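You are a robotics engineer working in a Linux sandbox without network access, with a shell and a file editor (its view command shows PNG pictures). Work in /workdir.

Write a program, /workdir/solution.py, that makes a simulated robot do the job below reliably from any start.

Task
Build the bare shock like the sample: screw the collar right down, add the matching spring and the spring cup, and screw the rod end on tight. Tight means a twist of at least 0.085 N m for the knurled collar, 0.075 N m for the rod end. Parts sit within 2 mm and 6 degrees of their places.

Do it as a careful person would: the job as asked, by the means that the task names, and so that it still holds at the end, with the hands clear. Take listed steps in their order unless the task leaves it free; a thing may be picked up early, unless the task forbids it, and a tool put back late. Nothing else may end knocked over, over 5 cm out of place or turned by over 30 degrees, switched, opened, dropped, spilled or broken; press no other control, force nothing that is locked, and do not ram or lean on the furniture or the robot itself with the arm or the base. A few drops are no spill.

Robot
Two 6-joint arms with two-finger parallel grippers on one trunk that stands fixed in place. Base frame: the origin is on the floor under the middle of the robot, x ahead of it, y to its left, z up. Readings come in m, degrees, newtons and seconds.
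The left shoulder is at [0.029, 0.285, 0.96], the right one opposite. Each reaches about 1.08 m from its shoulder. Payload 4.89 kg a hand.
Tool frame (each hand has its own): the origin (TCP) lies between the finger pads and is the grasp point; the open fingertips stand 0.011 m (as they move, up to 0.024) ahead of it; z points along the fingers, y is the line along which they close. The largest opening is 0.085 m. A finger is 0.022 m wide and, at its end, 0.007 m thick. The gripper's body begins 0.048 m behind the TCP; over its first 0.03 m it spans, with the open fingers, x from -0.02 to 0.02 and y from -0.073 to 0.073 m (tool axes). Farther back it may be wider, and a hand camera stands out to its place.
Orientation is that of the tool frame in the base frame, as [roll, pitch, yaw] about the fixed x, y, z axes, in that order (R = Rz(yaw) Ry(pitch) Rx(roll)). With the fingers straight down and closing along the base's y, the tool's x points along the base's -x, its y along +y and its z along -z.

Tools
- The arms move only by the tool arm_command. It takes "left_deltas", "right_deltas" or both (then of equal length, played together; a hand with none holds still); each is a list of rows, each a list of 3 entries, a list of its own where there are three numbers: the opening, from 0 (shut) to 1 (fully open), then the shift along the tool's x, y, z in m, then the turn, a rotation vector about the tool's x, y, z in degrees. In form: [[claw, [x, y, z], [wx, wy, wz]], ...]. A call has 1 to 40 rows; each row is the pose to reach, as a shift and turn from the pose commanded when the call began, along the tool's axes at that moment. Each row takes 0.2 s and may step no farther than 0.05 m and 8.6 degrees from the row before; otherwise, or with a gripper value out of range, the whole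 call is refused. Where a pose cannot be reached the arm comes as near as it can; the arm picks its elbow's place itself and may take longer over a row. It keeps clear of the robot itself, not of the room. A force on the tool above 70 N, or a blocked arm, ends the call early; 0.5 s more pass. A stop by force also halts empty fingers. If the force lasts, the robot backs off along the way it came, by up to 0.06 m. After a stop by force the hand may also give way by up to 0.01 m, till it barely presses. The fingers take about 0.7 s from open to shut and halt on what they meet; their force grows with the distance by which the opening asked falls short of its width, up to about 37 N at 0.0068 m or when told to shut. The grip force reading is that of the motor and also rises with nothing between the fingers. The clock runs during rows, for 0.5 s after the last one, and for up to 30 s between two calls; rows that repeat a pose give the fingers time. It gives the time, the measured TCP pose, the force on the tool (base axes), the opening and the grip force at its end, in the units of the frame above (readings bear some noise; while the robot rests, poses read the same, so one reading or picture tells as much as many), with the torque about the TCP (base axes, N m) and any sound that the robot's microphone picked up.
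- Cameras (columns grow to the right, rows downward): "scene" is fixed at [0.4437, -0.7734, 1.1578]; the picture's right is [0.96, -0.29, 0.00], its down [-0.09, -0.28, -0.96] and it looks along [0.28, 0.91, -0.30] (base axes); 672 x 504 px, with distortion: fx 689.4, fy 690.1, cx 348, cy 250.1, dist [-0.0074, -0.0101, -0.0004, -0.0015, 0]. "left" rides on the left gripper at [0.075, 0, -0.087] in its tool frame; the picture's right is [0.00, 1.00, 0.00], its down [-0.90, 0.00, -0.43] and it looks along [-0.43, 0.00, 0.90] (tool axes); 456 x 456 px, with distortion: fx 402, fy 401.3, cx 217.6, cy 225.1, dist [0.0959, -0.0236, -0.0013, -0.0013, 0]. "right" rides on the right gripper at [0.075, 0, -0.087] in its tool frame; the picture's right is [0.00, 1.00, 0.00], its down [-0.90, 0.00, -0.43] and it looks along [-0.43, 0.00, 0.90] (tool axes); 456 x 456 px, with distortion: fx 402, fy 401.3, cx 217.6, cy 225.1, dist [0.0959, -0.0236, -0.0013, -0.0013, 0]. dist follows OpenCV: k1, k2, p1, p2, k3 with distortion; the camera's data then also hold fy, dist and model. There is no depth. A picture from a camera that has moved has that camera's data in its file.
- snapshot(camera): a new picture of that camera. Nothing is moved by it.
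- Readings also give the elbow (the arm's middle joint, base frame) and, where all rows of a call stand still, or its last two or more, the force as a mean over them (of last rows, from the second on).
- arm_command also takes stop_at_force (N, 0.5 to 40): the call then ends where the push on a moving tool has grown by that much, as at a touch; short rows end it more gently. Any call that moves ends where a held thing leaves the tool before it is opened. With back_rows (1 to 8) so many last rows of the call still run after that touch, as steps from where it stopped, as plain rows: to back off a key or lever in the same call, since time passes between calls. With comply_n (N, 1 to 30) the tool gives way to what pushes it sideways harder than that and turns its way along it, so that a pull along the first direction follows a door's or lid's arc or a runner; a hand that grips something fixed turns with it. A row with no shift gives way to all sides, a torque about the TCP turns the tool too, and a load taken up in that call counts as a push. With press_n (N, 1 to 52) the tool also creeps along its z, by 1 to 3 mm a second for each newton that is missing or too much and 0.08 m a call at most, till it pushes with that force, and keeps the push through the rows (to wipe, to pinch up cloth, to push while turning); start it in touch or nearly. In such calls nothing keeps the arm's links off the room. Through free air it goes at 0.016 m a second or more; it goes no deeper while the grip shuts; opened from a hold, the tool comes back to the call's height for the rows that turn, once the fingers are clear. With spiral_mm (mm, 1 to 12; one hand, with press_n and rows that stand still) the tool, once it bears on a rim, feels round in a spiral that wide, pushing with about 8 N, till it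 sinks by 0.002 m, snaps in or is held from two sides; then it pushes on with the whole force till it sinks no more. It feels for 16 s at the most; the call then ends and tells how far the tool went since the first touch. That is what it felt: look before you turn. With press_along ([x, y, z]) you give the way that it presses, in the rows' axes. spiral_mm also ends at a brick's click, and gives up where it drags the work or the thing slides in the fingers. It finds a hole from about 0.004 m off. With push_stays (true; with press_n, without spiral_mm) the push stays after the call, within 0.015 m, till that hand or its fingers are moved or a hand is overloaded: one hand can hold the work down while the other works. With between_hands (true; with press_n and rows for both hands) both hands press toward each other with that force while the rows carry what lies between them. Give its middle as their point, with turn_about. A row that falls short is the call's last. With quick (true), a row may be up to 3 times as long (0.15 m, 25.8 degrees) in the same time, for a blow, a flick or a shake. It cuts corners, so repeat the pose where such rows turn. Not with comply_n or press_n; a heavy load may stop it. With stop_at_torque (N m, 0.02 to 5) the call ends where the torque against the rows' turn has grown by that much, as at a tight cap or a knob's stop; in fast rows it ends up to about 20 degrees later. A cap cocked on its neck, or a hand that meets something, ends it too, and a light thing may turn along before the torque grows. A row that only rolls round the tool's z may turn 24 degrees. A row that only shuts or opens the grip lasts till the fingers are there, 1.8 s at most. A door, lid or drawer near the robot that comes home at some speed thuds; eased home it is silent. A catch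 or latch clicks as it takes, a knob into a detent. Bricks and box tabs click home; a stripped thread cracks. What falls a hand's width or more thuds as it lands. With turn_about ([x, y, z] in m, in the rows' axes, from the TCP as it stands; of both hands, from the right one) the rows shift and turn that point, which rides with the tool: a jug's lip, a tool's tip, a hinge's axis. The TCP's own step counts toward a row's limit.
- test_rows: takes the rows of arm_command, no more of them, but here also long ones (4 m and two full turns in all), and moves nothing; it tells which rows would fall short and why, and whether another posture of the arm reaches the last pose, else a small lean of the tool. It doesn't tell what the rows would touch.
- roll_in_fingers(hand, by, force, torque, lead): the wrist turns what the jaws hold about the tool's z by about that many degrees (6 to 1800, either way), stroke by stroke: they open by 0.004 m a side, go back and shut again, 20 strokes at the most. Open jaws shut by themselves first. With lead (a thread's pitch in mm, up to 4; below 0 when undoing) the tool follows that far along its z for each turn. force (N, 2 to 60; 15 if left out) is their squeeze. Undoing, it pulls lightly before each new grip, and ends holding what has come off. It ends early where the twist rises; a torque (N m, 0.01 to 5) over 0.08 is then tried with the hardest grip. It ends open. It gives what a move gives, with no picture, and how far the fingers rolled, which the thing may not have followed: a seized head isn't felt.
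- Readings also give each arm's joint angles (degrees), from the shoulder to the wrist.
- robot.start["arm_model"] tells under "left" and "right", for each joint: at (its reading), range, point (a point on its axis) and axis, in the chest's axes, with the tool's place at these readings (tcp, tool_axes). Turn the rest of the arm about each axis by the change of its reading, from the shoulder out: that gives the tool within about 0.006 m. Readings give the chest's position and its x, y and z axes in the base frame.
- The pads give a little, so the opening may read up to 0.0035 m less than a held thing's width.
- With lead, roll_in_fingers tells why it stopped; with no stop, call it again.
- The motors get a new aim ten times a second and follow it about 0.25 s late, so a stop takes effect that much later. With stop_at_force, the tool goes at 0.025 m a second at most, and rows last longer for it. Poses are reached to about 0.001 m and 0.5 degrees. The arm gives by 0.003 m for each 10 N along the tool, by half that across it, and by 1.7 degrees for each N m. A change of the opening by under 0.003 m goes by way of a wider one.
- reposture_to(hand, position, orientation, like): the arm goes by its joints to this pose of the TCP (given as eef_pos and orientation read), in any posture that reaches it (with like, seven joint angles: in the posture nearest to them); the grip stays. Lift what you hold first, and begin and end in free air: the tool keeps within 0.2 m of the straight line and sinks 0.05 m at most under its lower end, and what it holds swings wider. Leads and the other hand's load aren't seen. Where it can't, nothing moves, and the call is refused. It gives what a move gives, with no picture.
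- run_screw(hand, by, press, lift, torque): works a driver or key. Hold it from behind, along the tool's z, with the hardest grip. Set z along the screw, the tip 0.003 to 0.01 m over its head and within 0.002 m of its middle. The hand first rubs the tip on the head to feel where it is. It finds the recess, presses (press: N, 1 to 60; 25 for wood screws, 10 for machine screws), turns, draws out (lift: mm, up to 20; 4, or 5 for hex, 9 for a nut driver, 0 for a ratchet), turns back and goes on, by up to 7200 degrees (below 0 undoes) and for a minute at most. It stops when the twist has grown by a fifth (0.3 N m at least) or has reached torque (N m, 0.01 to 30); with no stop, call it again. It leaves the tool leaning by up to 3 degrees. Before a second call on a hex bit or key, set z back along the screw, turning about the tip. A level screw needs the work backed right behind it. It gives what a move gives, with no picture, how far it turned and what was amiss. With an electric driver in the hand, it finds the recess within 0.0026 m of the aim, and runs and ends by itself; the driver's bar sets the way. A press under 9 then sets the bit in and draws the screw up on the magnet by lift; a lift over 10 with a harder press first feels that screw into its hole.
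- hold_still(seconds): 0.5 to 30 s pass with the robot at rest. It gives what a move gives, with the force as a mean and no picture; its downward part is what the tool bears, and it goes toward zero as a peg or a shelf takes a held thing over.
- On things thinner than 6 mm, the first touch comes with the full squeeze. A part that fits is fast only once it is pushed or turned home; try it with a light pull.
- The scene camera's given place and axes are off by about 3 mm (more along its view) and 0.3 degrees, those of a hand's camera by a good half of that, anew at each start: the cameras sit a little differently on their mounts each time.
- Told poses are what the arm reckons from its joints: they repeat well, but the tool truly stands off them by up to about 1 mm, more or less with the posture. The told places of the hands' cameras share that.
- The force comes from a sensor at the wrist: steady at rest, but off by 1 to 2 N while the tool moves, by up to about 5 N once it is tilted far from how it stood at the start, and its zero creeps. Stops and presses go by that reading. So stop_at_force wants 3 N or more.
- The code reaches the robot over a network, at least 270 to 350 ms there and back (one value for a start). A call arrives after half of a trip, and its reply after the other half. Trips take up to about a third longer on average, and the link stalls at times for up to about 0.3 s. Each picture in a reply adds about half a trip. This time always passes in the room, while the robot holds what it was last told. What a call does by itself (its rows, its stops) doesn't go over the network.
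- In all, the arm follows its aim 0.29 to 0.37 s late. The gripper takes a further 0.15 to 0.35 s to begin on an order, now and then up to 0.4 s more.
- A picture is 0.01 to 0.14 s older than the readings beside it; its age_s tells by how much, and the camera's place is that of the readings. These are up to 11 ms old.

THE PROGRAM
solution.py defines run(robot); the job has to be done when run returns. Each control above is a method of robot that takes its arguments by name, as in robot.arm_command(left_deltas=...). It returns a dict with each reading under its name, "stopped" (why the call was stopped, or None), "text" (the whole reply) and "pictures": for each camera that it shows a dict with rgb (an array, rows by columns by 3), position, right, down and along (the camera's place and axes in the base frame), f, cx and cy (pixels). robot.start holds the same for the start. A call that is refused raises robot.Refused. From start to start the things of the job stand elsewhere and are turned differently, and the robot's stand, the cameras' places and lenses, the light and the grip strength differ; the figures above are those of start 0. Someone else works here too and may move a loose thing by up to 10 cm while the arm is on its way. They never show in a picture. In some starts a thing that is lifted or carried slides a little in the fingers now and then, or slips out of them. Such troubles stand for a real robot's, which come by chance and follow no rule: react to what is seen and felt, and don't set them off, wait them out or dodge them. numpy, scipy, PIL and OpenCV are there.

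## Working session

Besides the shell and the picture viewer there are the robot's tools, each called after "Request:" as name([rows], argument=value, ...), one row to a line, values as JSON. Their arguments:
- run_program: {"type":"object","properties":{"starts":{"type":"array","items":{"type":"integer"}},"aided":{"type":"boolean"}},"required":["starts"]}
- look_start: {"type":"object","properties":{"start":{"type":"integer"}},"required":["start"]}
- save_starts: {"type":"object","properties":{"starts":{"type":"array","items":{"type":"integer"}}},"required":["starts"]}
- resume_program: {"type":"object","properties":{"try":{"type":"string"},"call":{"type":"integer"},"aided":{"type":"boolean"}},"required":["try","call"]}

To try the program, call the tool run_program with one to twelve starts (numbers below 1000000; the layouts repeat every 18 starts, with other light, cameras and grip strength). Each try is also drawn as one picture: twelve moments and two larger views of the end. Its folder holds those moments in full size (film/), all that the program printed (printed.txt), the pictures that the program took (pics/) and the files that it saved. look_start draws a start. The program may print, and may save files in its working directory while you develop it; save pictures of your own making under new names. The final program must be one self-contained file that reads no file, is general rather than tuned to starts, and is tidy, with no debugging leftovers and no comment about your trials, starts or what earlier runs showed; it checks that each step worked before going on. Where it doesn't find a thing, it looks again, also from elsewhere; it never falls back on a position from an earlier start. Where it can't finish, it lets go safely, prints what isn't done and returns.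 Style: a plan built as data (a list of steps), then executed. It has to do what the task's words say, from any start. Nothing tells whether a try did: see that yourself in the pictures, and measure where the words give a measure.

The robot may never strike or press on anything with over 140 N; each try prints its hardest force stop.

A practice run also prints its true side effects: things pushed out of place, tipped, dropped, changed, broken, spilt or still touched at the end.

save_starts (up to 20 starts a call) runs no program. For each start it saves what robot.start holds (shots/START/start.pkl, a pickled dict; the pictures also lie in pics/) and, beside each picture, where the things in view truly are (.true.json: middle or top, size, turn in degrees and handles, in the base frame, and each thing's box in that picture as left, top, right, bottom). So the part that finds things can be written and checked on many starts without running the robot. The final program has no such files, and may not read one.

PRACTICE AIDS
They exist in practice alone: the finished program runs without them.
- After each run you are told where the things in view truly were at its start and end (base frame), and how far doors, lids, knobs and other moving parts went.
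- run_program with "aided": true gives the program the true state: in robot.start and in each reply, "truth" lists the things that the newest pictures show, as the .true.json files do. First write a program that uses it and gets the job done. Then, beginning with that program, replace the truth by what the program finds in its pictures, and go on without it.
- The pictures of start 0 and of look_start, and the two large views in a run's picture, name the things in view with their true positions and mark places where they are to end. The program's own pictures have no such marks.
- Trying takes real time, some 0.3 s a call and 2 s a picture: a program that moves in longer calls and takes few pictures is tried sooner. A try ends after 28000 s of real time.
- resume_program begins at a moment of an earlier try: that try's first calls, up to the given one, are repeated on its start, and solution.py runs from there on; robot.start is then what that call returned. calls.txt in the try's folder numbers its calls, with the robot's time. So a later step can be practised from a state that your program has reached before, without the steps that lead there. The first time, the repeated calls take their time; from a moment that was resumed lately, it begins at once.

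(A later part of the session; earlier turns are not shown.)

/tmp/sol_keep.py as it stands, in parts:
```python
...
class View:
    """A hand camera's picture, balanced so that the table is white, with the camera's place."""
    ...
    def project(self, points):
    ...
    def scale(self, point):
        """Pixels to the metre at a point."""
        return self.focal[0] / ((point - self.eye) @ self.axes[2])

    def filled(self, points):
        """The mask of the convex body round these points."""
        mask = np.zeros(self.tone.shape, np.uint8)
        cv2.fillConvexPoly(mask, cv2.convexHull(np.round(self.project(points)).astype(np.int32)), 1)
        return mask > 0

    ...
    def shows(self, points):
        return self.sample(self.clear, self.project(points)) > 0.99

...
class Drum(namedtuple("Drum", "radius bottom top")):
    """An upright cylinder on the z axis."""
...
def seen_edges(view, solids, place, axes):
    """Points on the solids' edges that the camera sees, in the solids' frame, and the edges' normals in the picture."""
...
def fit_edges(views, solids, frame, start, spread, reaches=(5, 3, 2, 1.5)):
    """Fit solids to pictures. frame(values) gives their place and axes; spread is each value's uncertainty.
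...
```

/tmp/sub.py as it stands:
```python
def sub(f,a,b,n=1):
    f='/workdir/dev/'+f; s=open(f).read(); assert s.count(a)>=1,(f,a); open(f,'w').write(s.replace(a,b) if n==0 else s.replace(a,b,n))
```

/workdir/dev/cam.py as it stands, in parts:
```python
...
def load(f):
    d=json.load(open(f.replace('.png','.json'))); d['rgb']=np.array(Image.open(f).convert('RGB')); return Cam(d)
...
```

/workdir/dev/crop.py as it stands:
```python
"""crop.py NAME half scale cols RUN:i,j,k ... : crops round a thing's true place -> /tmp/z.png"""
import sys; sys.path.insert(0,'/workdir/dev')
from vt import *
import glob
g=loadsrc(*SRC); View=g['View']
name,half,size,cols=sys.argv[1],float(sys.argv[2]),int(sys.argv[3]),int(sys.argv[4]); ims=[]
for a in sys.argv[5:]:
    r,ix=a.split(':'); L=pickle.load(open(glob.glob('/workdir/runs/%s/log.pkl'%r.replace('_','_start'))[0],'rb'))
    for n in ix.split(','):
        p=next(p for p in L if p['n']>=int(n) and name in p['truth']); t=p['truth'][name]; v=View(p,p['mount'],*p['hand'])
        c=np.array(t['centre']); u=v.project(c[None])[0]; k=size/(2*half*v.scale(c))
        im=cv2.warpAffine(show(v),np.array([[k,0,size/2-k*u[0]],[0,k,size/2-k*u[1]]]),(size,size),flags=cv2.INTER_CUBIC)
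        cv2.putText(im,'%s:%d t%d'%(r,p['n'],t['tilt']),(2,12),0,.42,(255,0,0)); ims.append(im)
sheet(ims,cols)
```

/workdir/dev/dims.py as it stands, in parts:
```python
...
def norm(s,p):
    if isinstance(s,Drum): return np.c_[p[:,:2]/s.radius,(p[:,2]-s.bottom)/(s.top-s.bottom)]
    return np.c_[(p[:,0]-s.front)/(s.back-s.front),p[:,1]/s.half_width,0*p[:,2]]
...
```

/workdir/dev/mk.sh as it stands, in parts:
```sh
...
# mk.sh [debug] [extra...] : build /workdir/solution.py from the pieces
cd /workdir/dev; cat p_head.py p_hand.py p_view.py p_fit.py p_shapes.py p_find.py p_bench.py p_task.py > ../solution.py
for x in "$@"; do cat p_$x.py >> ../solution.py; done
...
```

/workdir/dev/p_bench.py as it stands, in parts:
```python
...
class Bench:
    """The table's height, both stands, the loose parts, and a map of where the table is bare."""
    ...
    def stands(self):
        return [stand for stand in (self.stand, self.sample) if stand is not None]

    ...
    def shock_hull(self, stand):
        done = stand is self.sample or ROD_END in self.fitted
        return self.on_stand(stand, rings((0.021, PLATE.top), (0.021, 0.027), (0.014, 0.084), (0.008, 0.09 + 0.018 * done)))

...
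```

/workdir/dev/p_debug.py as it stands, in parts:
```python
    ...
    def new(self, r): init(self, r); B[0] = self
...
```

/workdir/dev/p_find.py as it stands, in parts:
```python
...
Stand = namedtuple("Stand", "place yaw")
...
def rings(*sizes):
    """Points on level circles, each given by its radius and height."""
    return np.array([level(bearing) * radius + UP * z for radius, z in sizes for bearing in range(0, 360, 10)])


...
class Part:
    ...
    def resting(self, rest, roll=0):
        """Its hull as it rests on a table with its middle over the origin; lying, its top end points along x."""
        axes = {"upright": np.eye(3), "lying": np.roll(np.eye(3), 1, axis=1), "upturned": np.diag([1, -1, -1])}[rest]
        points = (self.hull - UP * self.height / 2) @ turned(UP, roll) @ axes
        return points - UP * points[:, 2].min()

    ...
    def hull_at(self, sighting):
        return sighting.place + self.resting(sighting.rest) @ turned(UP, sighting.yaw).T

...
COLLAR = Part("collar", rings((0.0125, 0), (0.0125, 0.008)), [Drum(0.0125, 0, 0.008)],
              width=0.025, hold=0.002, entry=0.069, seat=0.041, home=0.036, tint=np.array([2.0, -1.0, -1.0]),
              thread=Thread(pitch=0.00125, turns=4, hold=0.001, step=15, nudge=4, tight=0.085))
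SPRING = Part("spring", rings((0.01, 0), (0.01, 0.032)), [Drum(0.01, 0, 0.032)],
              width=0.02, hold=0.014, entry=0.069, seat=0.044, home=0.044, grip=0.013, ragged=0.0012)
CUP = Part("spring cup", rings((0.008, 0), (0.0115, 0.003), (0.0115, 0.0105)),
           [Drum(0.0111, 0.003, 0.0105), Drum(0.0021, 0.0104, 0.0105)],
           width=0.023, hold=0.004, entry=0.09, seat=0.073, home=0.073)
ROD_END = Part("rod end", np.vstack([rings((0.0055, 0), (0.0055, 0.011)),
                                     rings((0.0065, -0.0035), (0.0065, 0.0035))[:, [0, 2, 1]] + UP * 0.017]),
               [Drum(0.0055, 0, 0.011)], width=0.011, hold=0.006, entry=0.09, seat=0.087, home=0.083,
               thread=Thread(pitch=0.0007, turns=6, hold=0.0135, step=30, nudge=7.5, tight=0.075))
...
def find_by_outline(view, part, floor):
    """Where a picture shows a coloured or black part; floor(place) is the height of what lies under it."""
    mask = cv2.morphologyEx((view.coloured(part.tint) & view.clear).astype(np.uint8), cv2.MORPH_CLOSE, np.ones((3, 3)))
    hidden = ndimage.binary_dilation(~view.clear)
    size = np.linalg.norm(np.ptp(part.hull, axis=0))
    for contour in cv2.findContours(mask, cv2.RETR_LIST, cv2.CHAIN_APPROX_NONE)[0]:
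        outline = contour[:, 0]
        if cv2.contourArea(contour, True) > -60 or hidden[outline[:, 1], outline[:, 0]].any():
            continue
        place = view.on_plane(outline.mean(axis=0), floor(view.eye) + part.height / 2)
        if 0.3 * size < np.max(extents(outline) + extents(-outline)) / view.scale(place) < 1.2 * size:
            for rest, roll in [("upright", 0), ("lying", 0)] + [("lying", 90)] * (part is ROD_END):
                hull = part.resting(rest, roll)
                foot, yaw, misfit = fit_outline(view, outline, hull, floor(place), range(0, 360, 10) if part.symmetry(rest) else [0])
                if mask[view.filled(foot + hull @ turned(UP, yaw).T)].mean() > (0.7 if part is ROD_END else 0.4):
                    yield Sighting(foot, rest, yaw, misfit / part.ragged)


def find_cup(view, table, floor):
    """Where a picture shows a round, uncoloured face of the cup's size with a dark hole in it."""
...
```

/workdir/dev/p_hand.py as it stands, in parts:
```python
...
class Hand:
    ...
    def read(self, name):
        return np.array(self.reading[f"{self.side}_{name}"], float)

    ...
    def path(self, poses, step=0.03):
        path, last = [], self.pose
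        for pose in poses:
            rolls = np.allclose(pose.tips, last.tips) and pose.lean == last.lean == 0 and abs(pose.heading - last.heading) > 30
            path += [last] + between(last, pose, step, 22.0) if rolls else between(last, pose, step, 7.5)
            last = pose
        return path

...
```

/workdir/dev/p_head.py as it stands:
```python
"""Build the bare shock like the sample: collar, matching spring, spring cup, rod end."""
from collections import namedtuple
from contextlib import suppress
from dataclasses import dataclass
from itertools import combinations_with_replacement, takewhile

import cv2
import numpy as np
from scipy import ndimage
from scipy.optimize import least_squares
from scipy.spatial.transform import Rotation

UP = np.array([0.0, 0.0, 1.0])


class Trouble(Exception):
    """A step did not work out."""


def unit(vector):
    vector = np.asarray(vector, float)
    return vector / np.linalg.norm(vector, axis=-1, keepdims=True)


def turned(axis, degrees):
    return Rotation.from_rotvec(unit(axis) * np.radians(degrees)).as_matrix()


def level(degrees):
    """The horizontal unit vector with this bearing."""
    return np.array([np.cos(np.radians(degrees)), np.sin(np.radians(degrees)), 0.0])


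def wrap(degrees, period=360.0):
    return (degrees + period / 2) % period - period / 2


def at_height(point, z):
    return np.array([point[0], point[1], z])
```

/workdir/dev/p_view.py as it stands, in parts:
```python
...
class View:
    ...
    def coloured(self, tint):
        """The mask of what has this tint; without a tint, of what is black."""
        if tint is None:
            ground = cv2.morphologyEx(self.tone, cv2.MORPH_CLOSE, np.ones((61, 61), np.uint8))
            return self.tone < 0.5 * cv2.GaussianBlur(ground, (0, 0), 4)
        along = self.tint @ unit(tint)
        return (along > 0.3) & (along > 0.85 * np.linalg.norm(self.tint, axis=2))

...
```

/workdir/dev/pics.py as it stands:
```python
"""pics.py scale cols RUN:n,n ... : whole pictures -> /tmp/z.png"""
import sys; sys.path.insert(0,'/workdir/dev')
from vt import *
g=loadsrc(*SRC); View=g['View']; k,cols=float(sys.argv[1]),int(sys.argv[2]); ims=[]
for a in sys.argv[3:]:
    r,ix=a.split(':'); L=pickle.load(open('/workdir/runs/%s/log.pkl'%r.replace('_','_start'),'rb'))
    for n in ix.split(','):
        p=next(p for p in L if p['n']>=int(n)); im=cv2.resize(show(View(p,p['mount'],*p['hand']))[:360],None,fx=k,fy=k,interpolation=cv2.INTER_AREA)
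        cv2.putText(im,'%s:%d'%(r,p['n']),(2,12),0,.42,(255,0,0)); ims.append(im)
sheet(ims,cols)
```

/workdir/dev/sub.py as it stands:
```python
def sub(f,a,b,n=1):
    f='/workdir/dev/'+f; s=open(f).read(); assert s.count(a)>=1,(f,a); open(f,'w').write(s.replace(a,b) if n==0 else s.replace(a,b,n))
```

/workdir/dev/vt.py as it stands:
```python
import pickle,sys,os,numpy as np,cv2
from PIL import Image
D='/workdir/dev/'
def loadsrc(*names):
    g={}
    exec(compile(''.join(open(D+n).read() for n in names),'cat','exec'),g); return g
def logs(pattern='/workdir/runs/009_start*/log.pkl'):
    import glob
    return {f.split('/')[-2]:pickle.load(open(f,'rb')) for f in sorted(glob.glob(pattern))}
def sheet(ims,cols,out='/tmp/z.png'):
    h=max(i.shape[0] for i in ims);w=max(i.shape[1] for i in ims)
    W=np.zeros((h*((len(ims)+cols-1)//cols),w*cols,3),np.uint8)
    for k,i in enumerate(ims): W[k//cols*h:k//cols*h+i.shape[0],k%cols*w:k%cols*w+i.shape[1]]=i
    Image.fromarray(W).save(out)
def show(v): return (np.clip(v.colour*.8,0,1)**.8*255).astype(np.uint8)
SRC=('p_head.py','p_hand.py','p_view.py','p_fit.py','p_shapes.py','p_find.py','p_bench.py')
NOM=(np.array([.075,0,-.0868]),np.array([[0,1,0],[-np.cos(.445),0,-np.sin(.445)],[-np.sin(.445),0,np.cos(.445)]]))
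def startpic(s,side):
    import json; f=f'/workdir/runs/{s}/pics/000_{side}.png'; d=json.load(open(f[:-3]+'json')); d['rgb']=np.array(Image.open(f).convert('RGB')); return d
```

View /tmp/z.png

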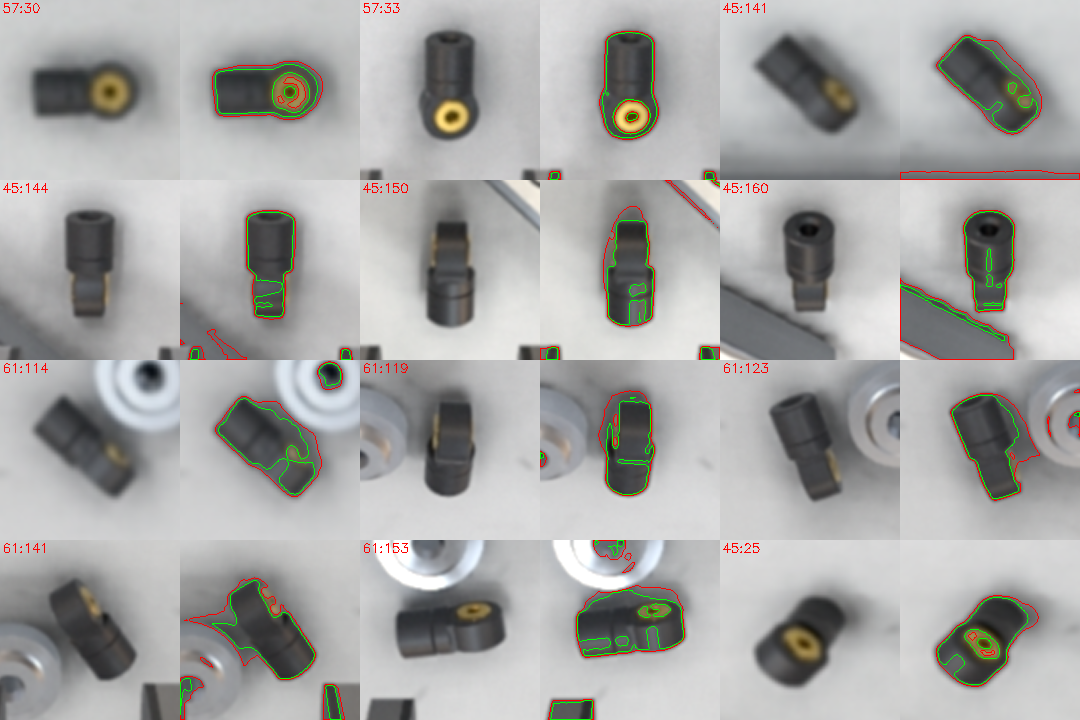

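```bash
cd /workdir/dev; cat > ev.py <<'E'
"""ev.py PART [patch.py] : score the finder of one part on all logged pictures"""
import sys; sys.path.insert(0,'/workdir/dev')
from vt import *
import glob, multiprocessing as mp
cv2.setNumThreads(1)
g=loadsrc(*SRC)
for f in sys.argv[2:]:
    if f.endswith('.py'): exec(open(f).read(),g)
globals().update({k:v for k,v in g.items() if not k.startswith('__')})
part={'rod':ROD_END,'cup':CUP,'spring':SPRING,'collar':COLLAR}[sys.argv[1]]; name={'rod':'rod end','cup':'spring cup','spring':'blue coil spring','collar':'knurled collar'}[sys.argv[1]]
SPRING.tint=np.array([-.344,-.112,.461])
FIX={('015_start45','rod end'):(141,241,dict(centre=[.8213,.0348,.746],tilt=87,yaw=0)),('015_start61','rod end'):(114,136,dict(centre=[.72,-.019,.746],tilt=87,yaw=0))}
def one(f):
    L=pickle.load(open(f,'rb')); r=f.split('/')[-2]; out=[]; seen=set()
    for p in L:
        t=p['truth'].get(name); fx=FIX.get((r,name))
        if fx and fx[0]<=p['n']<=fx[1]: t=fx[2]
        if not t or not p.get('stand') or not p['tag'].startswith('look') or t['centre'][2]>.758: continue
        key=(tuple(np.round(p['hand'][0],2)),round(p['pose'][1]/5),tuple(t['centre']))
        if key in seen: continue
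        seen.add(key)
        v=View(p,p['mount'],*p['hand']); b=Bench(); b.table=p['table']; b.stand=Stand(*p['stand']); b.sample=p['sample'] and Stand(*p['sample'])
        for s in b.stands(): v.clear&=~v.filled(b.shock_hull(s))
        c=np.array(t['centre']); vis=v.shows(c+rings((.013,-.012),(.013,.012))).all()
        S=sorted(find_cup(v,b.table,b.floor) if part is CUP else find_by_outline(v,part,b.floor),key=lambda s:s.misfit)
        false=[s.misfit for s in S if np.hypot(*(s.place-c)[:2])>.02 and s.misfit<1.2]
        S=[s for s in S if np.hypot(*(s.place-c)[:2])<.02]
        rest='upright' if t['tilt']<20 or t['tilt']>160 and part is not CUP else 'upturned' if t['tilt']>160 else 'lying'
        good=next((s for s in S if s.rest==rest),None); bad=next((s for s in S if s.rest!=rest),None)
        out.append(dict(r=r[:3]+'_'+r[9:],n=p['n'],near='look_at_part<take' in p['tag'] or 'look_at_part<topple' in p['tag'],vis=vis,rest=rest,false=false,good=good and good.misfit,bad=bad and bad.misfit,err=good and np.hypot(*(good.place-c)[:2])*1000,yaw=good and good.yaw,tyaw=t['yaw']))
    return out
R=sum(mp.Pool(os.cpu_count()).map(one,sorted(glob.glob('/workdir/runs/0[1-9][0-9]_start*/log.pkl'))),[])
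pickle.dump(R,open('/tmp/ev.pkl','wb'))
for rest in ('upright','lying','upturned'):
  for near in (0,1):
    A=[x for x in R if x['rest']==rest and x['near']==near and (x['vis'] or x['good'])]
    if not A: continue
    G=[x for x in A if x['good'] is not None and x['good']<1]; W=[x for x in A if x['bad'] is not None and x['bad']<min(1,x['good'] or 9)]
    print(rest,'near' if near else 'far ','n',len(A),'found',len(G),'wrong rest',len(W),'misfit p50/p90 %.2f %.2f'%tuple(np.percentile([x['good'] for x in G] or [0],[50,90])),'err p50/p90/max %.1f %.1f %.1f'%tuple(np.percentile([x['err'] for x in G] or [0],[50,90,100])),
      'yaw p90 %.0f'%np.percentile([abs(wrap(x['yaw']-x['tyaw'],180)) for x in G] or [0],90) if part is ROD_END and rest=='upright' else '')
    if '-v' in sys.argv: print('     ',' '.join('%s:%d(%s/%s)'%(x['r'],x['n'],x['good'] and round(x['good'],2),x['bad'] and round(x['bad'],2)) for x in A if x not in G or x in W)[:900])
print('false',[(x['r'],x['n'],np.round(x['false'],2).tolist()) for x in R if x['false']][:12])
E
nproc; cat > /tmp/pa.py <<'E'
_old=View.coloured
def coloured(self,tint):
    if tint is not None: return _old(self,tint)
    ground = cv2.GaussianBlur(cv2.morphologyEx(self.tone, cv2.MORPH_CLOSE, np.ones((61, 61), np.uint8)), (0, 0), 4)
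    near=np.ones((KK,KK),np.uint8)
    return self.tone < np.minimum(TT*ground,(cv2.erode(self.tone,near)+cv2.dilate(self.tone,near))/2+MM*ground)
View.coloured=coloured
E
time python3 ev.py rod -v; for c in "5 .55 .02" "7 .55 .0" "7 .5 .02"; do set -- $c; echo "KK=$1;TT=$2;MM=$3" > /tmp/pb.py; echo $c; python3 ev.py rod /tmp/pb.py /tmp/pa.py; done
```

```text
2
upright far  n 48 found 29 wrong rest 1 misfit p50/p90 0.49 0.72 err p50/p90/max 0.5 1.0 1.8 yaw p90 6
      010_43:11(1.05/None) 014_57:86(None/None) 014_57:94(None/None) 014_57:102(None/None) 014_57:104(None/None) 014_57:112(None/None) 014_57:116(None/None) 014_57:118(None/None) 014_57:124(None/None) 014_57:158(None/None) 014_57:208(None/None) 014_57:288(None/None) 014_57:732(None/None) 014_57:746(None/None) 014_57:896(None/None) 015_45:11(None/None) 015_45:19(None/None) 015_45:25(1.22/0.86) 015_45:46(None/1.86)
upright near n 33 found 30 wrong rest 2 misfit p50/p90 0.30 0.73 err p50/p90/max 0.8 1.2 1.6 yaw p90 10
      010_42:181(0.8/0.77) 012_54:130(1.1/1.44) 014_57:121(None/None) 014_57:359(None/None) 015_58:18(0.92/0.62)
lying far  n 24 found 6 wrong rest 0 misfit p50/p90 0.73 0.91 err p50/p90/max 0.6 1.4 1.9 
      014_45:60(None/None) 014_50:30(1.23/3.23) 014_50:38(1.15/3.42) 014_50:46(1.87/3.74) 014_50:48(None/None) 014_50:56(1.8/2.54) 014_50:60(1.11/2.69) 014_50:62(1.62/2.93) 014_50:90(1.0/2.75) 014_50:98(1.19/3.37) 014_50:138(1.43/None) 014_50:146(1.75/2.56) 015_45:176(None/None) 015_45:182(None/None) 015_45:192(None/None) 015_45:220(None/None) 015_61:126(1.32/3.07) 015_61:160(1.21/2.96)
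lying near n 14 found 7 wrong rest 0 misfit p50/p90 0.61 0.80 err p50/p90/max 1.3 2.5 2.7 
      015_45:211(None/None) 015_45:217(None/None) 015_45:237(None/None) 015_45:241(None/None) 015_61:123(1.33/2.28) 015_61:141(2.34/4.89) 015_61:157(None/None)
false [('014_45', 48, [1.16]), ('014_57', 116, [1.19]), ('015_45', 141, [1.02]), ('015_45', 176, [0.62, 1.1]), ('015_45', 182, [0.62, 0.87]), ('015_45', 185, [0.62, 0.66, 1.12]), ('015_45', 189, [0.24, 1.01]), ('015_45', 192, [0.5]), ('015_45', 208, [0.43, 0.56]), ('015_45', 211, [0.81, 0.83]), ('015_45', 217, [0.98]), ('015_45', 220, [0.66, 1.09])]
5 .55 .02
upright far  n 48 found 29 wrong rest 1 misfit p50/p90 0.40 0.92 err p50/p90/max 0.6 1.5 1.8 yaw p90 5
upright near n 33 found 27 wrong rest 3 misfit p50/p90 0.27 0.94 err p50/p90/max 0.8 1.4 1.7 yaw p90 11
lying far  n 24 found 5 wrong rest 0 misfit p50/p90 0.55 0.88 err p50/p90/max 0.5 1.5 1.6 
lying near n 14 found 6 wrong rest 0 misfit p50/p90 0.45 0.73 err p50/p90/max 1.1 1.9 2.1 
false [('014_45', 34, [1.05]), ('014_45', 46, [1.05]), ('014_45', 48, [1.18]), ('014_50', 60, [1.15]), ('014_50', 90, [1.2]), ('014_57', 30, [1.11]), ('014_57', 104, [0.87]), ('014_57', 208, [1.2]), ('015_45', 176, [0.38]), ('015_45', 182, [0.52]), ('015_45', 189, [0.22, 1.02]), ('015_45', 192, [0.39, 1.04])]
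7 .55 .0
upright far  n 48 found 27 wrong rest 1 misfit p50/p90 0.40 0.55 err p50/p90/max 0.6 1.5 1.8 yaw p90 5
upright near n 32 found 15 wrong rest 3 misfit p50/p90 0.26 0.33 err p50/p90/max 0.6 1.1 1.2 yaw p90 10
lying far  n 24 found 5 wrong rest 0 misfit p50/p90 0.77 0.92 err p50/p90/max 1.5 5.1 5.3 
lying near n 13 found 5 wrong rest 0 misfit p50/p90 0.58 0.77 err p50/p90/max 1.3 2.6 3.2 
false [('014_45', 46, [1.05]), ('014_45', 48, [1.18]), ('014_50', 60, [1.16]), ('014_50', 90, [1.18]), ('014_57', 104, [0.87]), ('015_45', 176, [0.42]), ('015_45', 182, [0.52]), ('015_45', 185, [0.81]), ('015_45', 192, [0.38]), ('015_45', 208, [0.46, 0.72]), ('015_45', 220, [0.52])]
7 .5 .02
upright far  n 48 found 28 wrong rest 1 misfit p50/p90 0.40 0.63 err p50/p90/max 0.5 1.0 1.7 yaw p90 4
upright near n 33 found 29 wrong rest 2 misfit p50/p90 0.25 0.37 err p50/p90/max 0.6 1.2 1.4 yaw p90 6
lying far  n 24 found 8 wrong rest 0 misfit p50/p90 0.90 0.96 err p50/p90/max 0.9 5.2 5.5 
lying near n 14 found 6 wrong rest 1 misfit p50/p90 0.59 0.66 err p50/p90/max 1.3 2.6 2.7 
false [('014_45', 48, [1.16]), ('014_57', 116, [1.19]), ('015_45', 141, [1.02]), ('015_45', 176, [0.57]), ('015_45', 182, [0.62, 0.87]), ('015_45', 185, [0.62]), ('015_45', 189, [1.01]), ('015_45', 192, [0.5]), ('015_45', 208, [0.38, 0.55]), ('015_45', 211, [0.81]), ('015_45', 217, [0.99]), ('015_45', 220, [0.65])]
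real	0m16.347s
user	0m30.612s
sys	0m0.414s
```

```bash
cd /workdir/dev; sed -i "s/(141,241,dict/(141,160,dict/; s/if not t or not p.get('stand')/if r=='014_start50' and p['n']>25 or not t or not p.get('stand')/" ev.py; python3 crop.py "rod end" .03 200 6 015_45:11,19,46 010_43:11 010_42:181 012_54:130 015_58:18 014_57:86,104,116,121 014_45:60; cp /tmp/z.png /tmp/z1.png; python3 pics.py .65 4 015_45:164,166,170,172,176,178,182,185; python3 -c "
from PIL import Image
a,b=Image.open('/tmp/z1.png'),Image.open('/tmp/z.png'); W=Image.new('RGB',(1200,a.height+b.height)); W.paste(a,(0,0)); W.paste(b,(0,a.height)); W.save('/tmp/z.png')"; grep -v PIC ../runs/015_start45/trace.txt | awk '$1>=161 && $1<=190' | cut -c1-125
```

```text
161 t368 l move<take<topple tips 0.8186 0.0328 0.7942 hd 42.1 ln 30.0 w 0.0221 F [0.7, 0.0, 0.2] tw 0.037  
162 t371 l feel<descend<take tips 0.8192 0.0323 0.7462 hd 41.6 ln 30.0 w 0.0221 F [0.2, -0.4, 0.0] tw 0.028 {'stop_at_force':
163 t372 l grip<take<topple tips 0.8192 0.0323 0.7463 hd 41.6 ln 30.0 w 0.0109 F [0.3, -0.1, -0.1] tw 0.017  
165 t376 l move<rise<travel tips 0.8195 0.0322 0.8695 hd 41.6 ln 30.0 w 0.0109 F [0.1, 0.1, -1.4] tw 0.018  
167 t381 l move<travel<set_down tips 0.8043 0.0198 0.8699 hd 106.5 ln -60.3 w 0.0109 F [-0.6, -1.2, -0.4] tw -0.127  
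169 t387 l feel<set_down<take tips 0.8053 0.0193 0.7563 hd 106.5 ln -60.2 w 0.0109 F [-0.5, -0.8, 1.3] tw -0.166 {'stop_at_fo
171 t389 l move<set_down<take tips 0.8051 0.0194 0.7573 hd 106.5 ln -60.2 w 0.0109 F [-0.9, -0.7, -0.7] tw -0.160  
173 t391 l grip<release<set_down tips 0.8051 0.0194 0.7573 hd 106.6 ln -60.2 w 0.0197 F [-0.8, -1.0, -0.5] tw -0.163  
174 t393 l move<rise<set_down tips 0.8051 0.0194 0.8692 hd 106.5 ln -60.2 w 0.0197 F [-0.4, -0.9, -0.7] tw -0.156  
175 t398 l move<travel<search tips 0.7845 0.0194 0.9597 hd -0.1 ln 0.1 w 0.0847 F [-0.2, -0.7, -0.3] tw -0.000  
177 t402 l move<travel<search tips 0.7695 0.1198 0.9595 hd -0.0 ln 0.1 w 0.0847 F [0.4, -0.5, 0.1] tw -0.010  
179 t406 l move<park<travel tips 0.5500 0.2939 0.9997 hd -0.2 ln 0.2 w 0.0847 F [-0.1, 0.5, -0.1] tw 0.000  
180 t409 r move<travel<search tips 0.6496 -0.0696 0.9598 hd 30.7 ln 10.0 w 0.0847 F [0.2, -0.9, 0.2] tw -0.016  
181 t411 r move<travel<search tips 0.7701 -0.0705 0.9594 hd -0.0 ln -0.1 w 0.0847 F [0.1, 0.1, 0.5] tw -0.020  
183 t417 r move<travel<look_at_part tips 0.8146 -0.0043 0.8698 hd 111.6 ln 30.0 w 0.0221 F [-0.9, -1.6, 0.4] tw 0.035  
184 t421 r feel<descend<look_at_part tips 0.8149 -0.0047 0.7945 hd 111.6 ln 30.0 w 0.0221 F [-0.3, -1.0, 0.9] tw 0.024 {'stop
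186 t424 r move<rise<travel tips 0.8146 -0.0043 0.8698 hd 111.6 ln 30.0 w 0.0221 F [-0.2, -0.8, 0.3] tw -0.008  
187 t426 r move<travel<look_at_part tips 0.8182 -0.0107 0.8698 hd 116.0 ln 6.0 w 0.0221 F [0.1, -0.1, -0.3] tw -0.019  
188 t430 r feel<descend<look_at_part tips 0.8182 -0.0113 0.7944 hd 116.0 ln 6.0 w 0.0221 F [0.1, -0.2, 0.0] tw 0.001 {'stop_a
190 t433 r move<rise<travel tips 0.8180 -0.0109 0.8697 hd 116.0 ln 6.0 w 0.0221 F [-0.5, 0.0, -0.5] tw -0.023  
```

View /tmp/z.png

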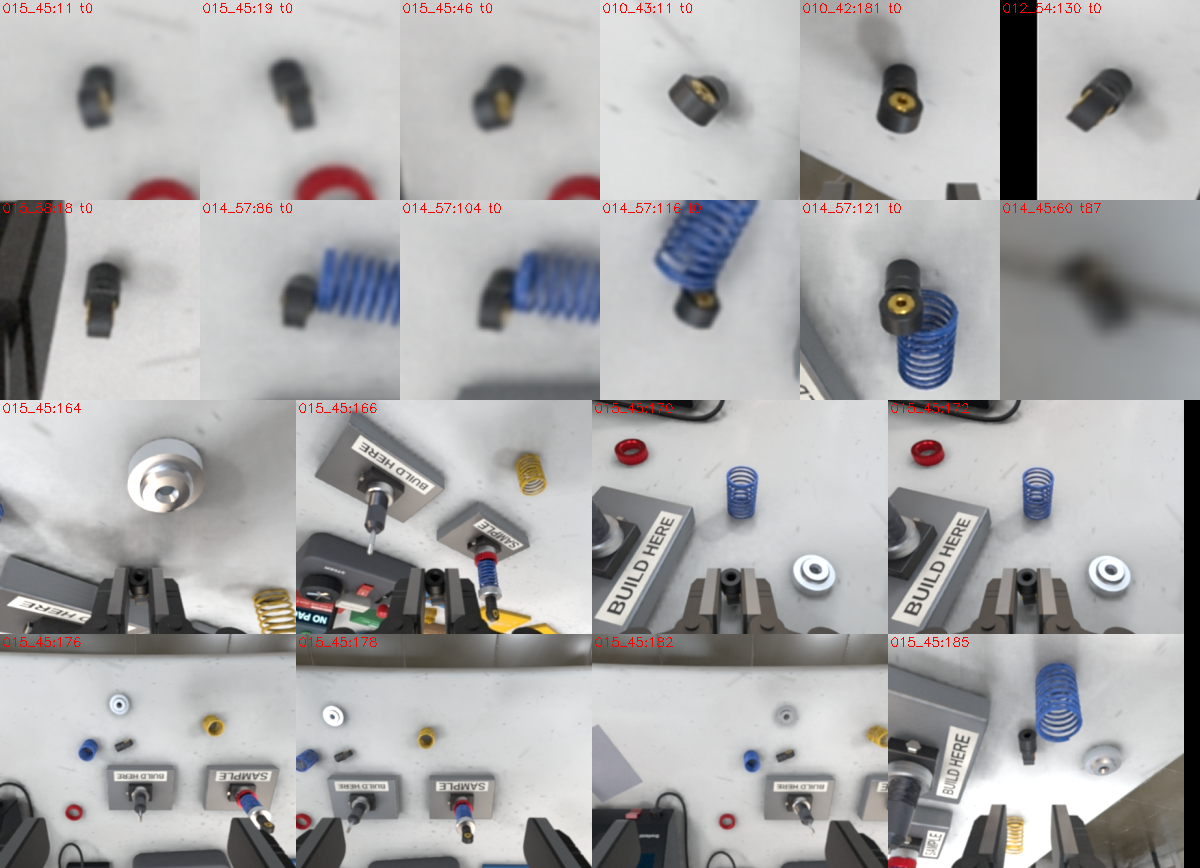

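```bash
cd /workdir/dev; cat > /tmp/t6.py <<'E'
import sys; sys.path.insert(0,'/workdir/dev')
from vt import *
g=loadsrc(*SRC); exec('KK=7;TT=.5;MM=.02\n'+open('/tmp/pa.py').read(),g); globals().update({k:v for k,v in g.items() if not k.startswith('__')})
ims=[];size=160
for r,ns in (('015_start45',(11,19,46,25)),('010_start43',(11,)),('010_start42',(181,)),('012_start54',(130,)),('015_start58',(18,))):
    L=pickle.load(open(f'/workdir/runs/{r}/log.pkl','rb'))
    for n in ns:
        p=next(p for p in L if p['n']==n); v=View(p,p['mount'],*p['hand']); t=p['truth']['rod end']; C=np.array(t['centre']); u=v.project(C[None])[0]; k=size/(.04*v.scale(C))
        M=np.array([[k,0,size/2-k*u[0]],[0,k,size/2-k*u[1]]])
        im=cv2.warpAffine(show(v),M,(size,size),flags=cv2.INTER_CUBIC)
        m=v.coloured(None); m2=cv2.warpAffine(m.astype(np.uint8),M,(size,size),flags=0); cv2.drawContours(im,cv2.findContours(m2,cv2.RETR_LIST,1)[0],-1,(255,0,0),1)
        H=at_height(C,.74)+ROD_END.resting('upright')@turned(UP,t['yaw']).T
        cv2.polylines(im,[cv2.convexHull(np.round(np.c_[v.project(H),np.ones(len(H))]@M.T).astype(np.int32))],True,(0,255,0))
        print(r,n,'fill %.2f'%m[v.filled(H)].mean(),'area',v.filled(H).sum(),'clear',v.clear[v.filled(H)].mean(),'tone',np.percentile(v.tone[v.filled(H)],[10,50]).round(2),[(s.rest[:2],round(s.misfit,2)) for s in find_by_outline(v,ROD_END,lambda p:p['table'] if 0 else .74) if np.hypot(*(s.place-C)[:2])<.02]); ims.append(im)
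sheet(ims,8)
E
python3 /tmp/t6.py
```

```text
015_start45 11 fill 0.67 area 279 clear 1.0 tone [0.23 0.37] []
015_start45 19 fill 0.66 area 281 clear 1.0 tone [0.21 0.34] []
015_start45 46 fill 0.63 area 337 clear 1.0 tone [0.2  0.36] [('ly', 1.87)]
015_start45 25 fill 0.68 area 720 clear 1.0 tone [0.15 0.28] [('up', 1.23), ('ly', 0.92), ('ly', 1.46)]
010_start43 11 fill 0.71 area 825 clear 1.0 tone [0.22 0.34] [('up', 1.05)]
010_start42 181 fill 0.70 area 1511 clear 1.0 tone [0.12 0.21] [('up', 0.23), ('ly', 1.49)]
012_start54 130 fill 0.79 area 1238 clear 1.0 tone [0.17 0.25] [('up', 1.11), ('ly', 1.43)]
015_start58 18 fill 0.77 area 971 clear 1.0 tone [0.16 0.25] [('up', 0.96), ('ly', 0.66)]
```

View /tmp/z.png

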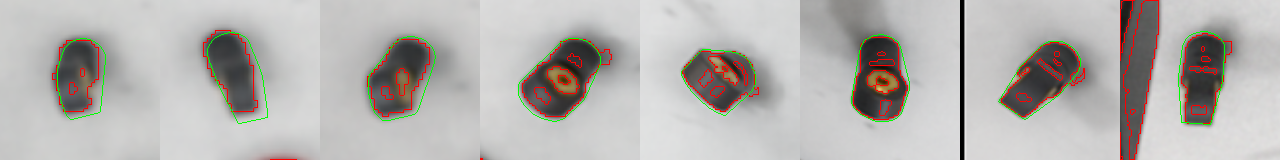

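```bash
cd /workdir/dev; python3 - <<'E'
from sub import sub
sub('p_find.py','''.mean() > (0.7 if part is ROD_END else 0.4):''','''.mean() > 0.45:''')
E
cat > /tmp/pa.py <<'E'
_old=View.coloured
def coloured(self,tint):
    if tint is not None: return _old(self,tint)
    ground = cv2.GaussianBlur(cv2.morphologyEx(self.tone, cv2.MORPH_CLOSE, np.ones((61, 61), np.uint8)), (0, 0), 4)
    near=np.ones((KK,KK),np.uint8); low,high=cv2.erode(self.tone,near)/ground,cv2.dilate(self.tone,near)/ground
    return (self.tone/ground < np.minimum(TT,(low+high)/2+MM))&(low<LL)&(np.linalg.norm(self.tint,axis=2)<.3)
View.coloured=coloured
E
python3 ev.py rod | cut -c1-400; for c in "7 .5 .02 .36" "5 .5 .04 .38" "7 .55 .03 .36" "5 .55 .04 .4" "7 .46 .04 .4" "5 .46 .05 .4"; do set -- $c; echo "KK=$1;TT=$2;MM=$3;LL=$4" > /tmp/pb.py; echo $c; python3 ev.py rod /tmp/pb.py /tmp/pa.py | cut -c1-300; done
```

```text
upright far  n 48 found 32 wrong rest 1 misfit p50/p90 0.49 0.70 err p50/p90/max 0.6 1.4 1.8 yaw p90 6
upright near n 33 found 30 wrong rest 2 misfit p50/p90 0.30 0.73 err p50/p90/max 0.8 1.2 1.6 yaw p90 10
lying far  n 9 found 6 wrong rest 0 misfit p50/p90 0.73 0.91 err p50/p90/max 0.6 1.4 1.9 
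lying near n 10 found 7 wrong rest 0 misfit p50/p90 0.61 0.80 err p50/p90/max 1.3 2.5 2.7 
false [('014_45', 48, [1.16]), ('014_57', 116, [1.19]), ('015_45', 19, [0.95, 1.18]), ('015_45', 141, [1.02])]
7 .5 .02 .36
upright far  n 48 found 37 wrong rest 1 misfit p50/p90 0.44 0.84 err p50/p90/max 0.6 1.3 1.7 yaw p90 5
upright near n 33 found 30 wrong rest 2 misfit p50/p90 0.25 0.44 err p50/p90/max 0.6 1.2 1.4 yaw p90 6
lying far  n 9 found 6 wrong rest 0 misfit p50/p90 0.77 0.91 err p50/p90/max 0.6 1.4 1.9 
lying near n 10 found 8 wrong rest 1 misfit p50/p90 0.56 0.70 err p50/p90/max 1.2 2.3 2.5 
false [('012_48', 225, [1.13]), ('014_45', 34, [1.11]), ('014_57', 30, [1.07]), ('014_57', 48, [0.99]), ('015_57', 27, [0.93]), ('015_61', 128, [0.68, 0.85])]
5 .5 .04 .38
upright far  n 48 found 36 wrong rest 1 misfit p50/p90 0.49 0.78 err p50/p90/max 0.6 1.3 1.7 yaw p90 5
upright near n 33 found 31 wrong rest 2 misfit p50/p90 0.29 0.67 err p50/p90/max 0.6 1.2 1.4 yaw p90 7
lying far  n 9 found 6 wrong rest 0 misfit p50/p90 0.76 0.89 err p50/p90/max 0.6 1.3 1.7 
lying near n 10 found 8 wrong rest 0 misfit p50/p90 0.49 0.71 err p50/p90/max 1.1 2.3 2.4 
false [('012_48', 173, [1.07]), ('014_45', 34, [1.03]), ('014_57', 48, [0.99]), ('014_57', 102, [1.06]), ('015_57', 27, [0.93]), ('015_61', 128, [0.72, 0.85])]
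7 .55 .03 .36
upright far  n 48 found 33 wrong rest 1 misfit p50/p90 0.46 0.84 err p50/p90/max 0.6 1.3 1.8 yaw p90 6
upright near n 33 found 30 wrong rest 2 misfit p50/p90 0.26 0.70 err p50/p90/max 0.6 1.2 1.7 yaw p90 6
lying far  n 9 found 5 wrong rest 0 misfit p50/p90 0.72 0.87 err p50/p90/max 0.3 1.5 1.6 
lying near n 10 found 8 wrong rest 1 misfit p50/p90 0.55 0.78 err p50/p90/max 1.1 2.5 2.5 
false [('012_48', 225, [1.15]), ('014_45', 34, [1.11]), ('014_57', 48, [0.99]), ('015_57', 27, [0.93]), ('015_61', 128, [0.68, 0.85])]
5 .55 .04 .4
upright far  n 48 found 33 wrong rest 1 misfit p50/p90 0.46 0.78 err p50/p90/max 0.7 1.3 1.8 yaw p90 8
upright near n 33 found 31 wrong rest 1 misfit p50/p90 0.32 0.70 err p50/p90/max 0.8 1.3 1.5 yaw p90 8
lying far  n 9 found 6 wrong rest 0 misfit p50/p90 0.75 0.96 err p50/p90/max 0.8 1.8 2.0 
lying near n 10 found 8 wrong rest 2 misfit p50/p90 0.53 0.81 err p50/p90/max 1.2 2.5 2.7 
false [('012_54', 13, [1.13]), ('014_45', 34, [1.03]), ('014_50', 16, [1.01]), ('014_57', 48, [0.99]), ('015_57', 27, [0.93]), ('015_61', 128, [0.72, 0.85])]
7 .46 .04 .4
upright far  n 48 found 39 wrong rest 1 misfit p50/p90 0.49 0.78 err p50/p90/max 0.6 1.3 1.8 yaw p90 5
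upright near n 33 found 31 wrong rest 2 misfit p50/p90 0.28 0.42 err p50/p90/max 0.6 1.2 1.4 yaw p90 5
lying far  n 9 found 6 wrong rest 0 misfit p50/p90 0.73 0.82 err p50/p90/max 0.6 1.4 1.9 
lying near n 10 found 8 wrong rest 0 misfit p50/p90 0.48 0.85 err p50/p90/max 1.2 2.3 2.4 
false [('012_54', 13, [1.13]), ('014_45', 34, [1.03]), ('014_50', 16, [1.01]), ('014_57', 48, [0.99]), ('015_57', 27, [0.93]), ('015_61', 128, [0.68, 0.85])]
5 .46 .05 .4
upright far  n 48 found 39 wrong rest 1 misfit p50/p90 0.51 0.78 err p50/p90/max 0.6 1.3 1.8 yaw p90 5
upright near n 33 found 31 wrong rest 2 misfit p50/p90 0.29 0.55 err p50/p90/max 0.6 1.2 1.4 yaw p90 8
lying far  n 9 found 6 wrong rest 0 misfit p50/p90 0.73 0.82 err p50/p90/max 0.6 1.4 1.9 
lying near n 10 found 8 wrong rest 0 misfit p50/p90 0.48 0.86 err p50/p90/max 1.2 2.2 2.4 
false [('012_54', 13, [1.13]), ('014_45', 34, [1.03]), ('014_50', 16, [1.01]), ('014_57', 48, [0.99]), ('015_57', 27, [0.93]), ('015_61', 128, [0.68, 0.85])]
```

```bash
cd /workdir/dev; python3 - <<'E'
from sub import sub
sub('p_view.py','''            ground = cv2.morphologyEx(self.tone, cv2.MORPH_CLOSE, np.ones((61, 61), np.uint8))
            return self.tone < 0.5 * cv2.GaussianBlur(ground, (0, 0), 4)
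''','''            tone = self.tone / cv2.GaussianBlur(ndimage.grey_closing(self.tone, 61), (0, 0), 4)
            low, high = ndimage.minimum_filter(tone, 7), ndimage.maximum_filter(tone, 7)
            return (tone < np.minimum(0.46, (low + high) / 2 + 0.04)) & (low < 0.4) & (np.linalg.norm(self.tint, axis=2) < 0.3)
''')
E
cat > /tmp/t7.py <<'E'
import sys; sys.path.insert(0,'/workdir/dev')
from vt import *
import glob, multiprocessing as mp
cv2.setNumThreads(1)
g=loadsrc(*SRC); globals().update({k:v for k,v in g.items() if not k.startswith('__')})
def one(f):
    L=pickle.load(open(f,'rb')); r=f.split('/')[-2]; out=[]; seen=set(); t=None
    for p in L:
        t=p['truth'].get('rod end',t if not p['truth'] else None)
        if not p.get('stand') or not p['tag'].startswith('look') or not p['truth']: continue
        key=(tuple(np.round(p['hand'][0],2)),round(p['pose'][1]/5),t and tuple(t['centre']))
        if key in seen: continue
        seen.add(key)
        v=View(p,p['mount'],*p['hand']); b=Bench(); b.table=p['table']; b.stand=Stand(*p['stand']); b.sample=p['sample'] and Stand(*p['sample'])
        for s in b.stands(): v.clear&=~v.filled(b.shock_hull(s))
        done=[]
        for s in sorted(find_by_outline(v,ROD_END,b.floor),key=lambda s:s.misfit):
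            if s.misfit>1.3 or any(np.linalg.norm(s.place-d)<.015 for d in done): continue
            done.append(s.place); true=bool(t) and np.hypot(*(s.place-t['centre'])[:2])<.015
            m=v.filled(ROD_END.hull_at(s)); y=np.sort(v.tint[m]@unit([1,.3,-1.3]))[::-1]
            C=s.place+UP*.008; u=v.project(C[None])[0]; k=130/(.06*v.scale(C)); im=cv2.warpAffine(show(v),np.array([[k,0,65-k*u[0]],[0,k,65-k*u[1]]]),(130,130),flags=cv2.INTER_CUBIC)
            yy=y[int(len(y)*.015)]-np.median(y)
            cv2.putText(im,'%.2f y%.2f'%(s.misfit,yy),(2,12),0,.42,(255,0,0)); out.append((true,yy,s.misfit,r,p['n'],im,v.scale(C)))
    return out
R=sum(mp.Pool(2).map(one,sorted(glob.glob('/workdir/runs/0[1-9][0-9]_start*/log.pkl'))),[])
T=sorted([x for x in R if x[0]],key=lambda x:x[1]); F=sorted([x for x in R if not x[0]],key=lambda x:x[2])
print(len(T),'true yellow',np.round([x[1] for x in T[:14]],2),np.percentile([x[1] for x in T],50)); print(len(F),'false',[(round(x[2],2),round(float(x[1]),2)) for x in F])
sheet([x[5] for x in T[:9]+F[:27]],9)
E
python3 /tmp/t7.py
```

```text
89 true yellow [0.08 0.09 0.09 0.09 0.11 0.13 0.15 0.16 0.17 0.18 0.19 0.19 0.2  0.21] 0.3552302350349657
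9 false [(0.93, 0.02), (0.93, 0.45), (0.95, 0.04), (0.95, 0.01), (0.97, 0.05), (0.99, 0.02), (1.01, 0.03), (1.03, 0.04), (1.13, 0.01)]
```

View /tmp/z.png

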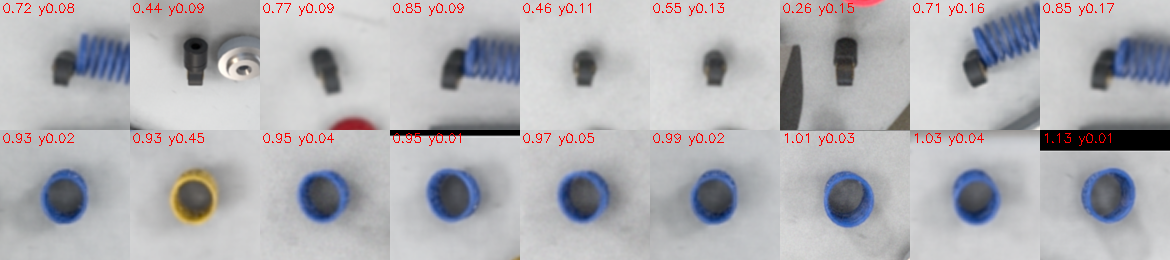

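```bash
cd /workdir/dev; sed -i 's/yy=y\[int(len(y)\*.015)\]-np.median(y)/yy=-np.percentile((v.tone\/cv2.GaussianBlur(ndimage.grey_closing(v.tone,61),(0,0),4))[m\&v.coloured(None)],25)/' /tmp/t7.py; python3 /tmp/t7.py
cat > /tmp/t8.py <<'E'
import sys; sys.path.insert(0,'/workdir/dev')
from vt import *
g=loadsrc(*SRC); globals().update({k:v for k,v in g.items() if not k.startswith('__')})
ims=[];size=300
for r,ns in (('015_start57',(53,50,34)),('015_start61',(35,)),('015_start45',(51,164,170)),('015_start58',(37,61))):
    L=pickle.load(open(f'/workdir/runs/{r}/log.pkl','rb'))
    for n in ns:
        p=next(p for p in L if p['n']>=n); v=View(p,p['mount'],*p['hand']); t=p['truth'].get('spring cup',dict(centre=[.764,-.006,.745],tilt=180)); C=np.array(t['centre'])
        if t['tilt']==90: continue
        S=[Drum(0.0113, 0, 0.0063), Drum(0.0068, 0.0063, 0.0105), Drum(0.0033, 0.0104, 0.0105)] if t['tilt']>90 else CUP.solids
        val,sh=fit_edges([v],S,lambda x:(at_height(x,p['table']),np.eye(3)),C[:2],[.003,.003],(5,3,2,1.5)); P=at_height(val,p['table'])
        u=v.project(C[None])[0]; k=size/(.034*v.scale(C)); M=np.array([[k,0,size/2-k*u[0]],[0,k,size/2-k*u[1]]])
        im=cv2.warpAffine(show(v),M,(size,size),flags=cv2.INTER_CUBIC)
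        for q in v.project(P+seen_edges(v,S,P,np.eye(3))[0]): cv2.circle(im,tuple(np.round(M@[*q,1]).astype(int).tolist()),1,(255,0,0),-1)
        print(r,n,round(sh,2),np.round((P-C)*1000,1)); ims.append(im)
sheet(ims,4)
E
python3 /tmp/t8.py
```

```text
89 true yellow [-0.28 -0.28 -0.27 -0.27 -0.26 -0.26 -0.26 -0.26 -0.26 -0.26 -0.26 -0.25
 -0.25 -0.25] -0.2270781
9 false [(0.93, -0.27), (0.93, -0.28), (0.95, -0.26), (0.95, -0.24), (0.97, -0.28), (0.99, -0.28), (1.01, -0.31), (1.03, -0.27), (1.13, -0.37)]
015_start57 53 0.57 [-0.1  0.3 -4.4]
015_start57 50 0.83 [ 0.3 -0.3 -4.4]
015_start57 34 0.71 [ 0.1  0.3 -4.4]
015_start61 35 0.62 [-0.8  0.4 -4.6]
015_start45 51 0.77 [-0.4  0.1 -5.4]
015_start45 164 0.48 [-0.3  0.4 -5.4]
015_start45 170 0.73 [-0.7 -0.1 -5.4]
```

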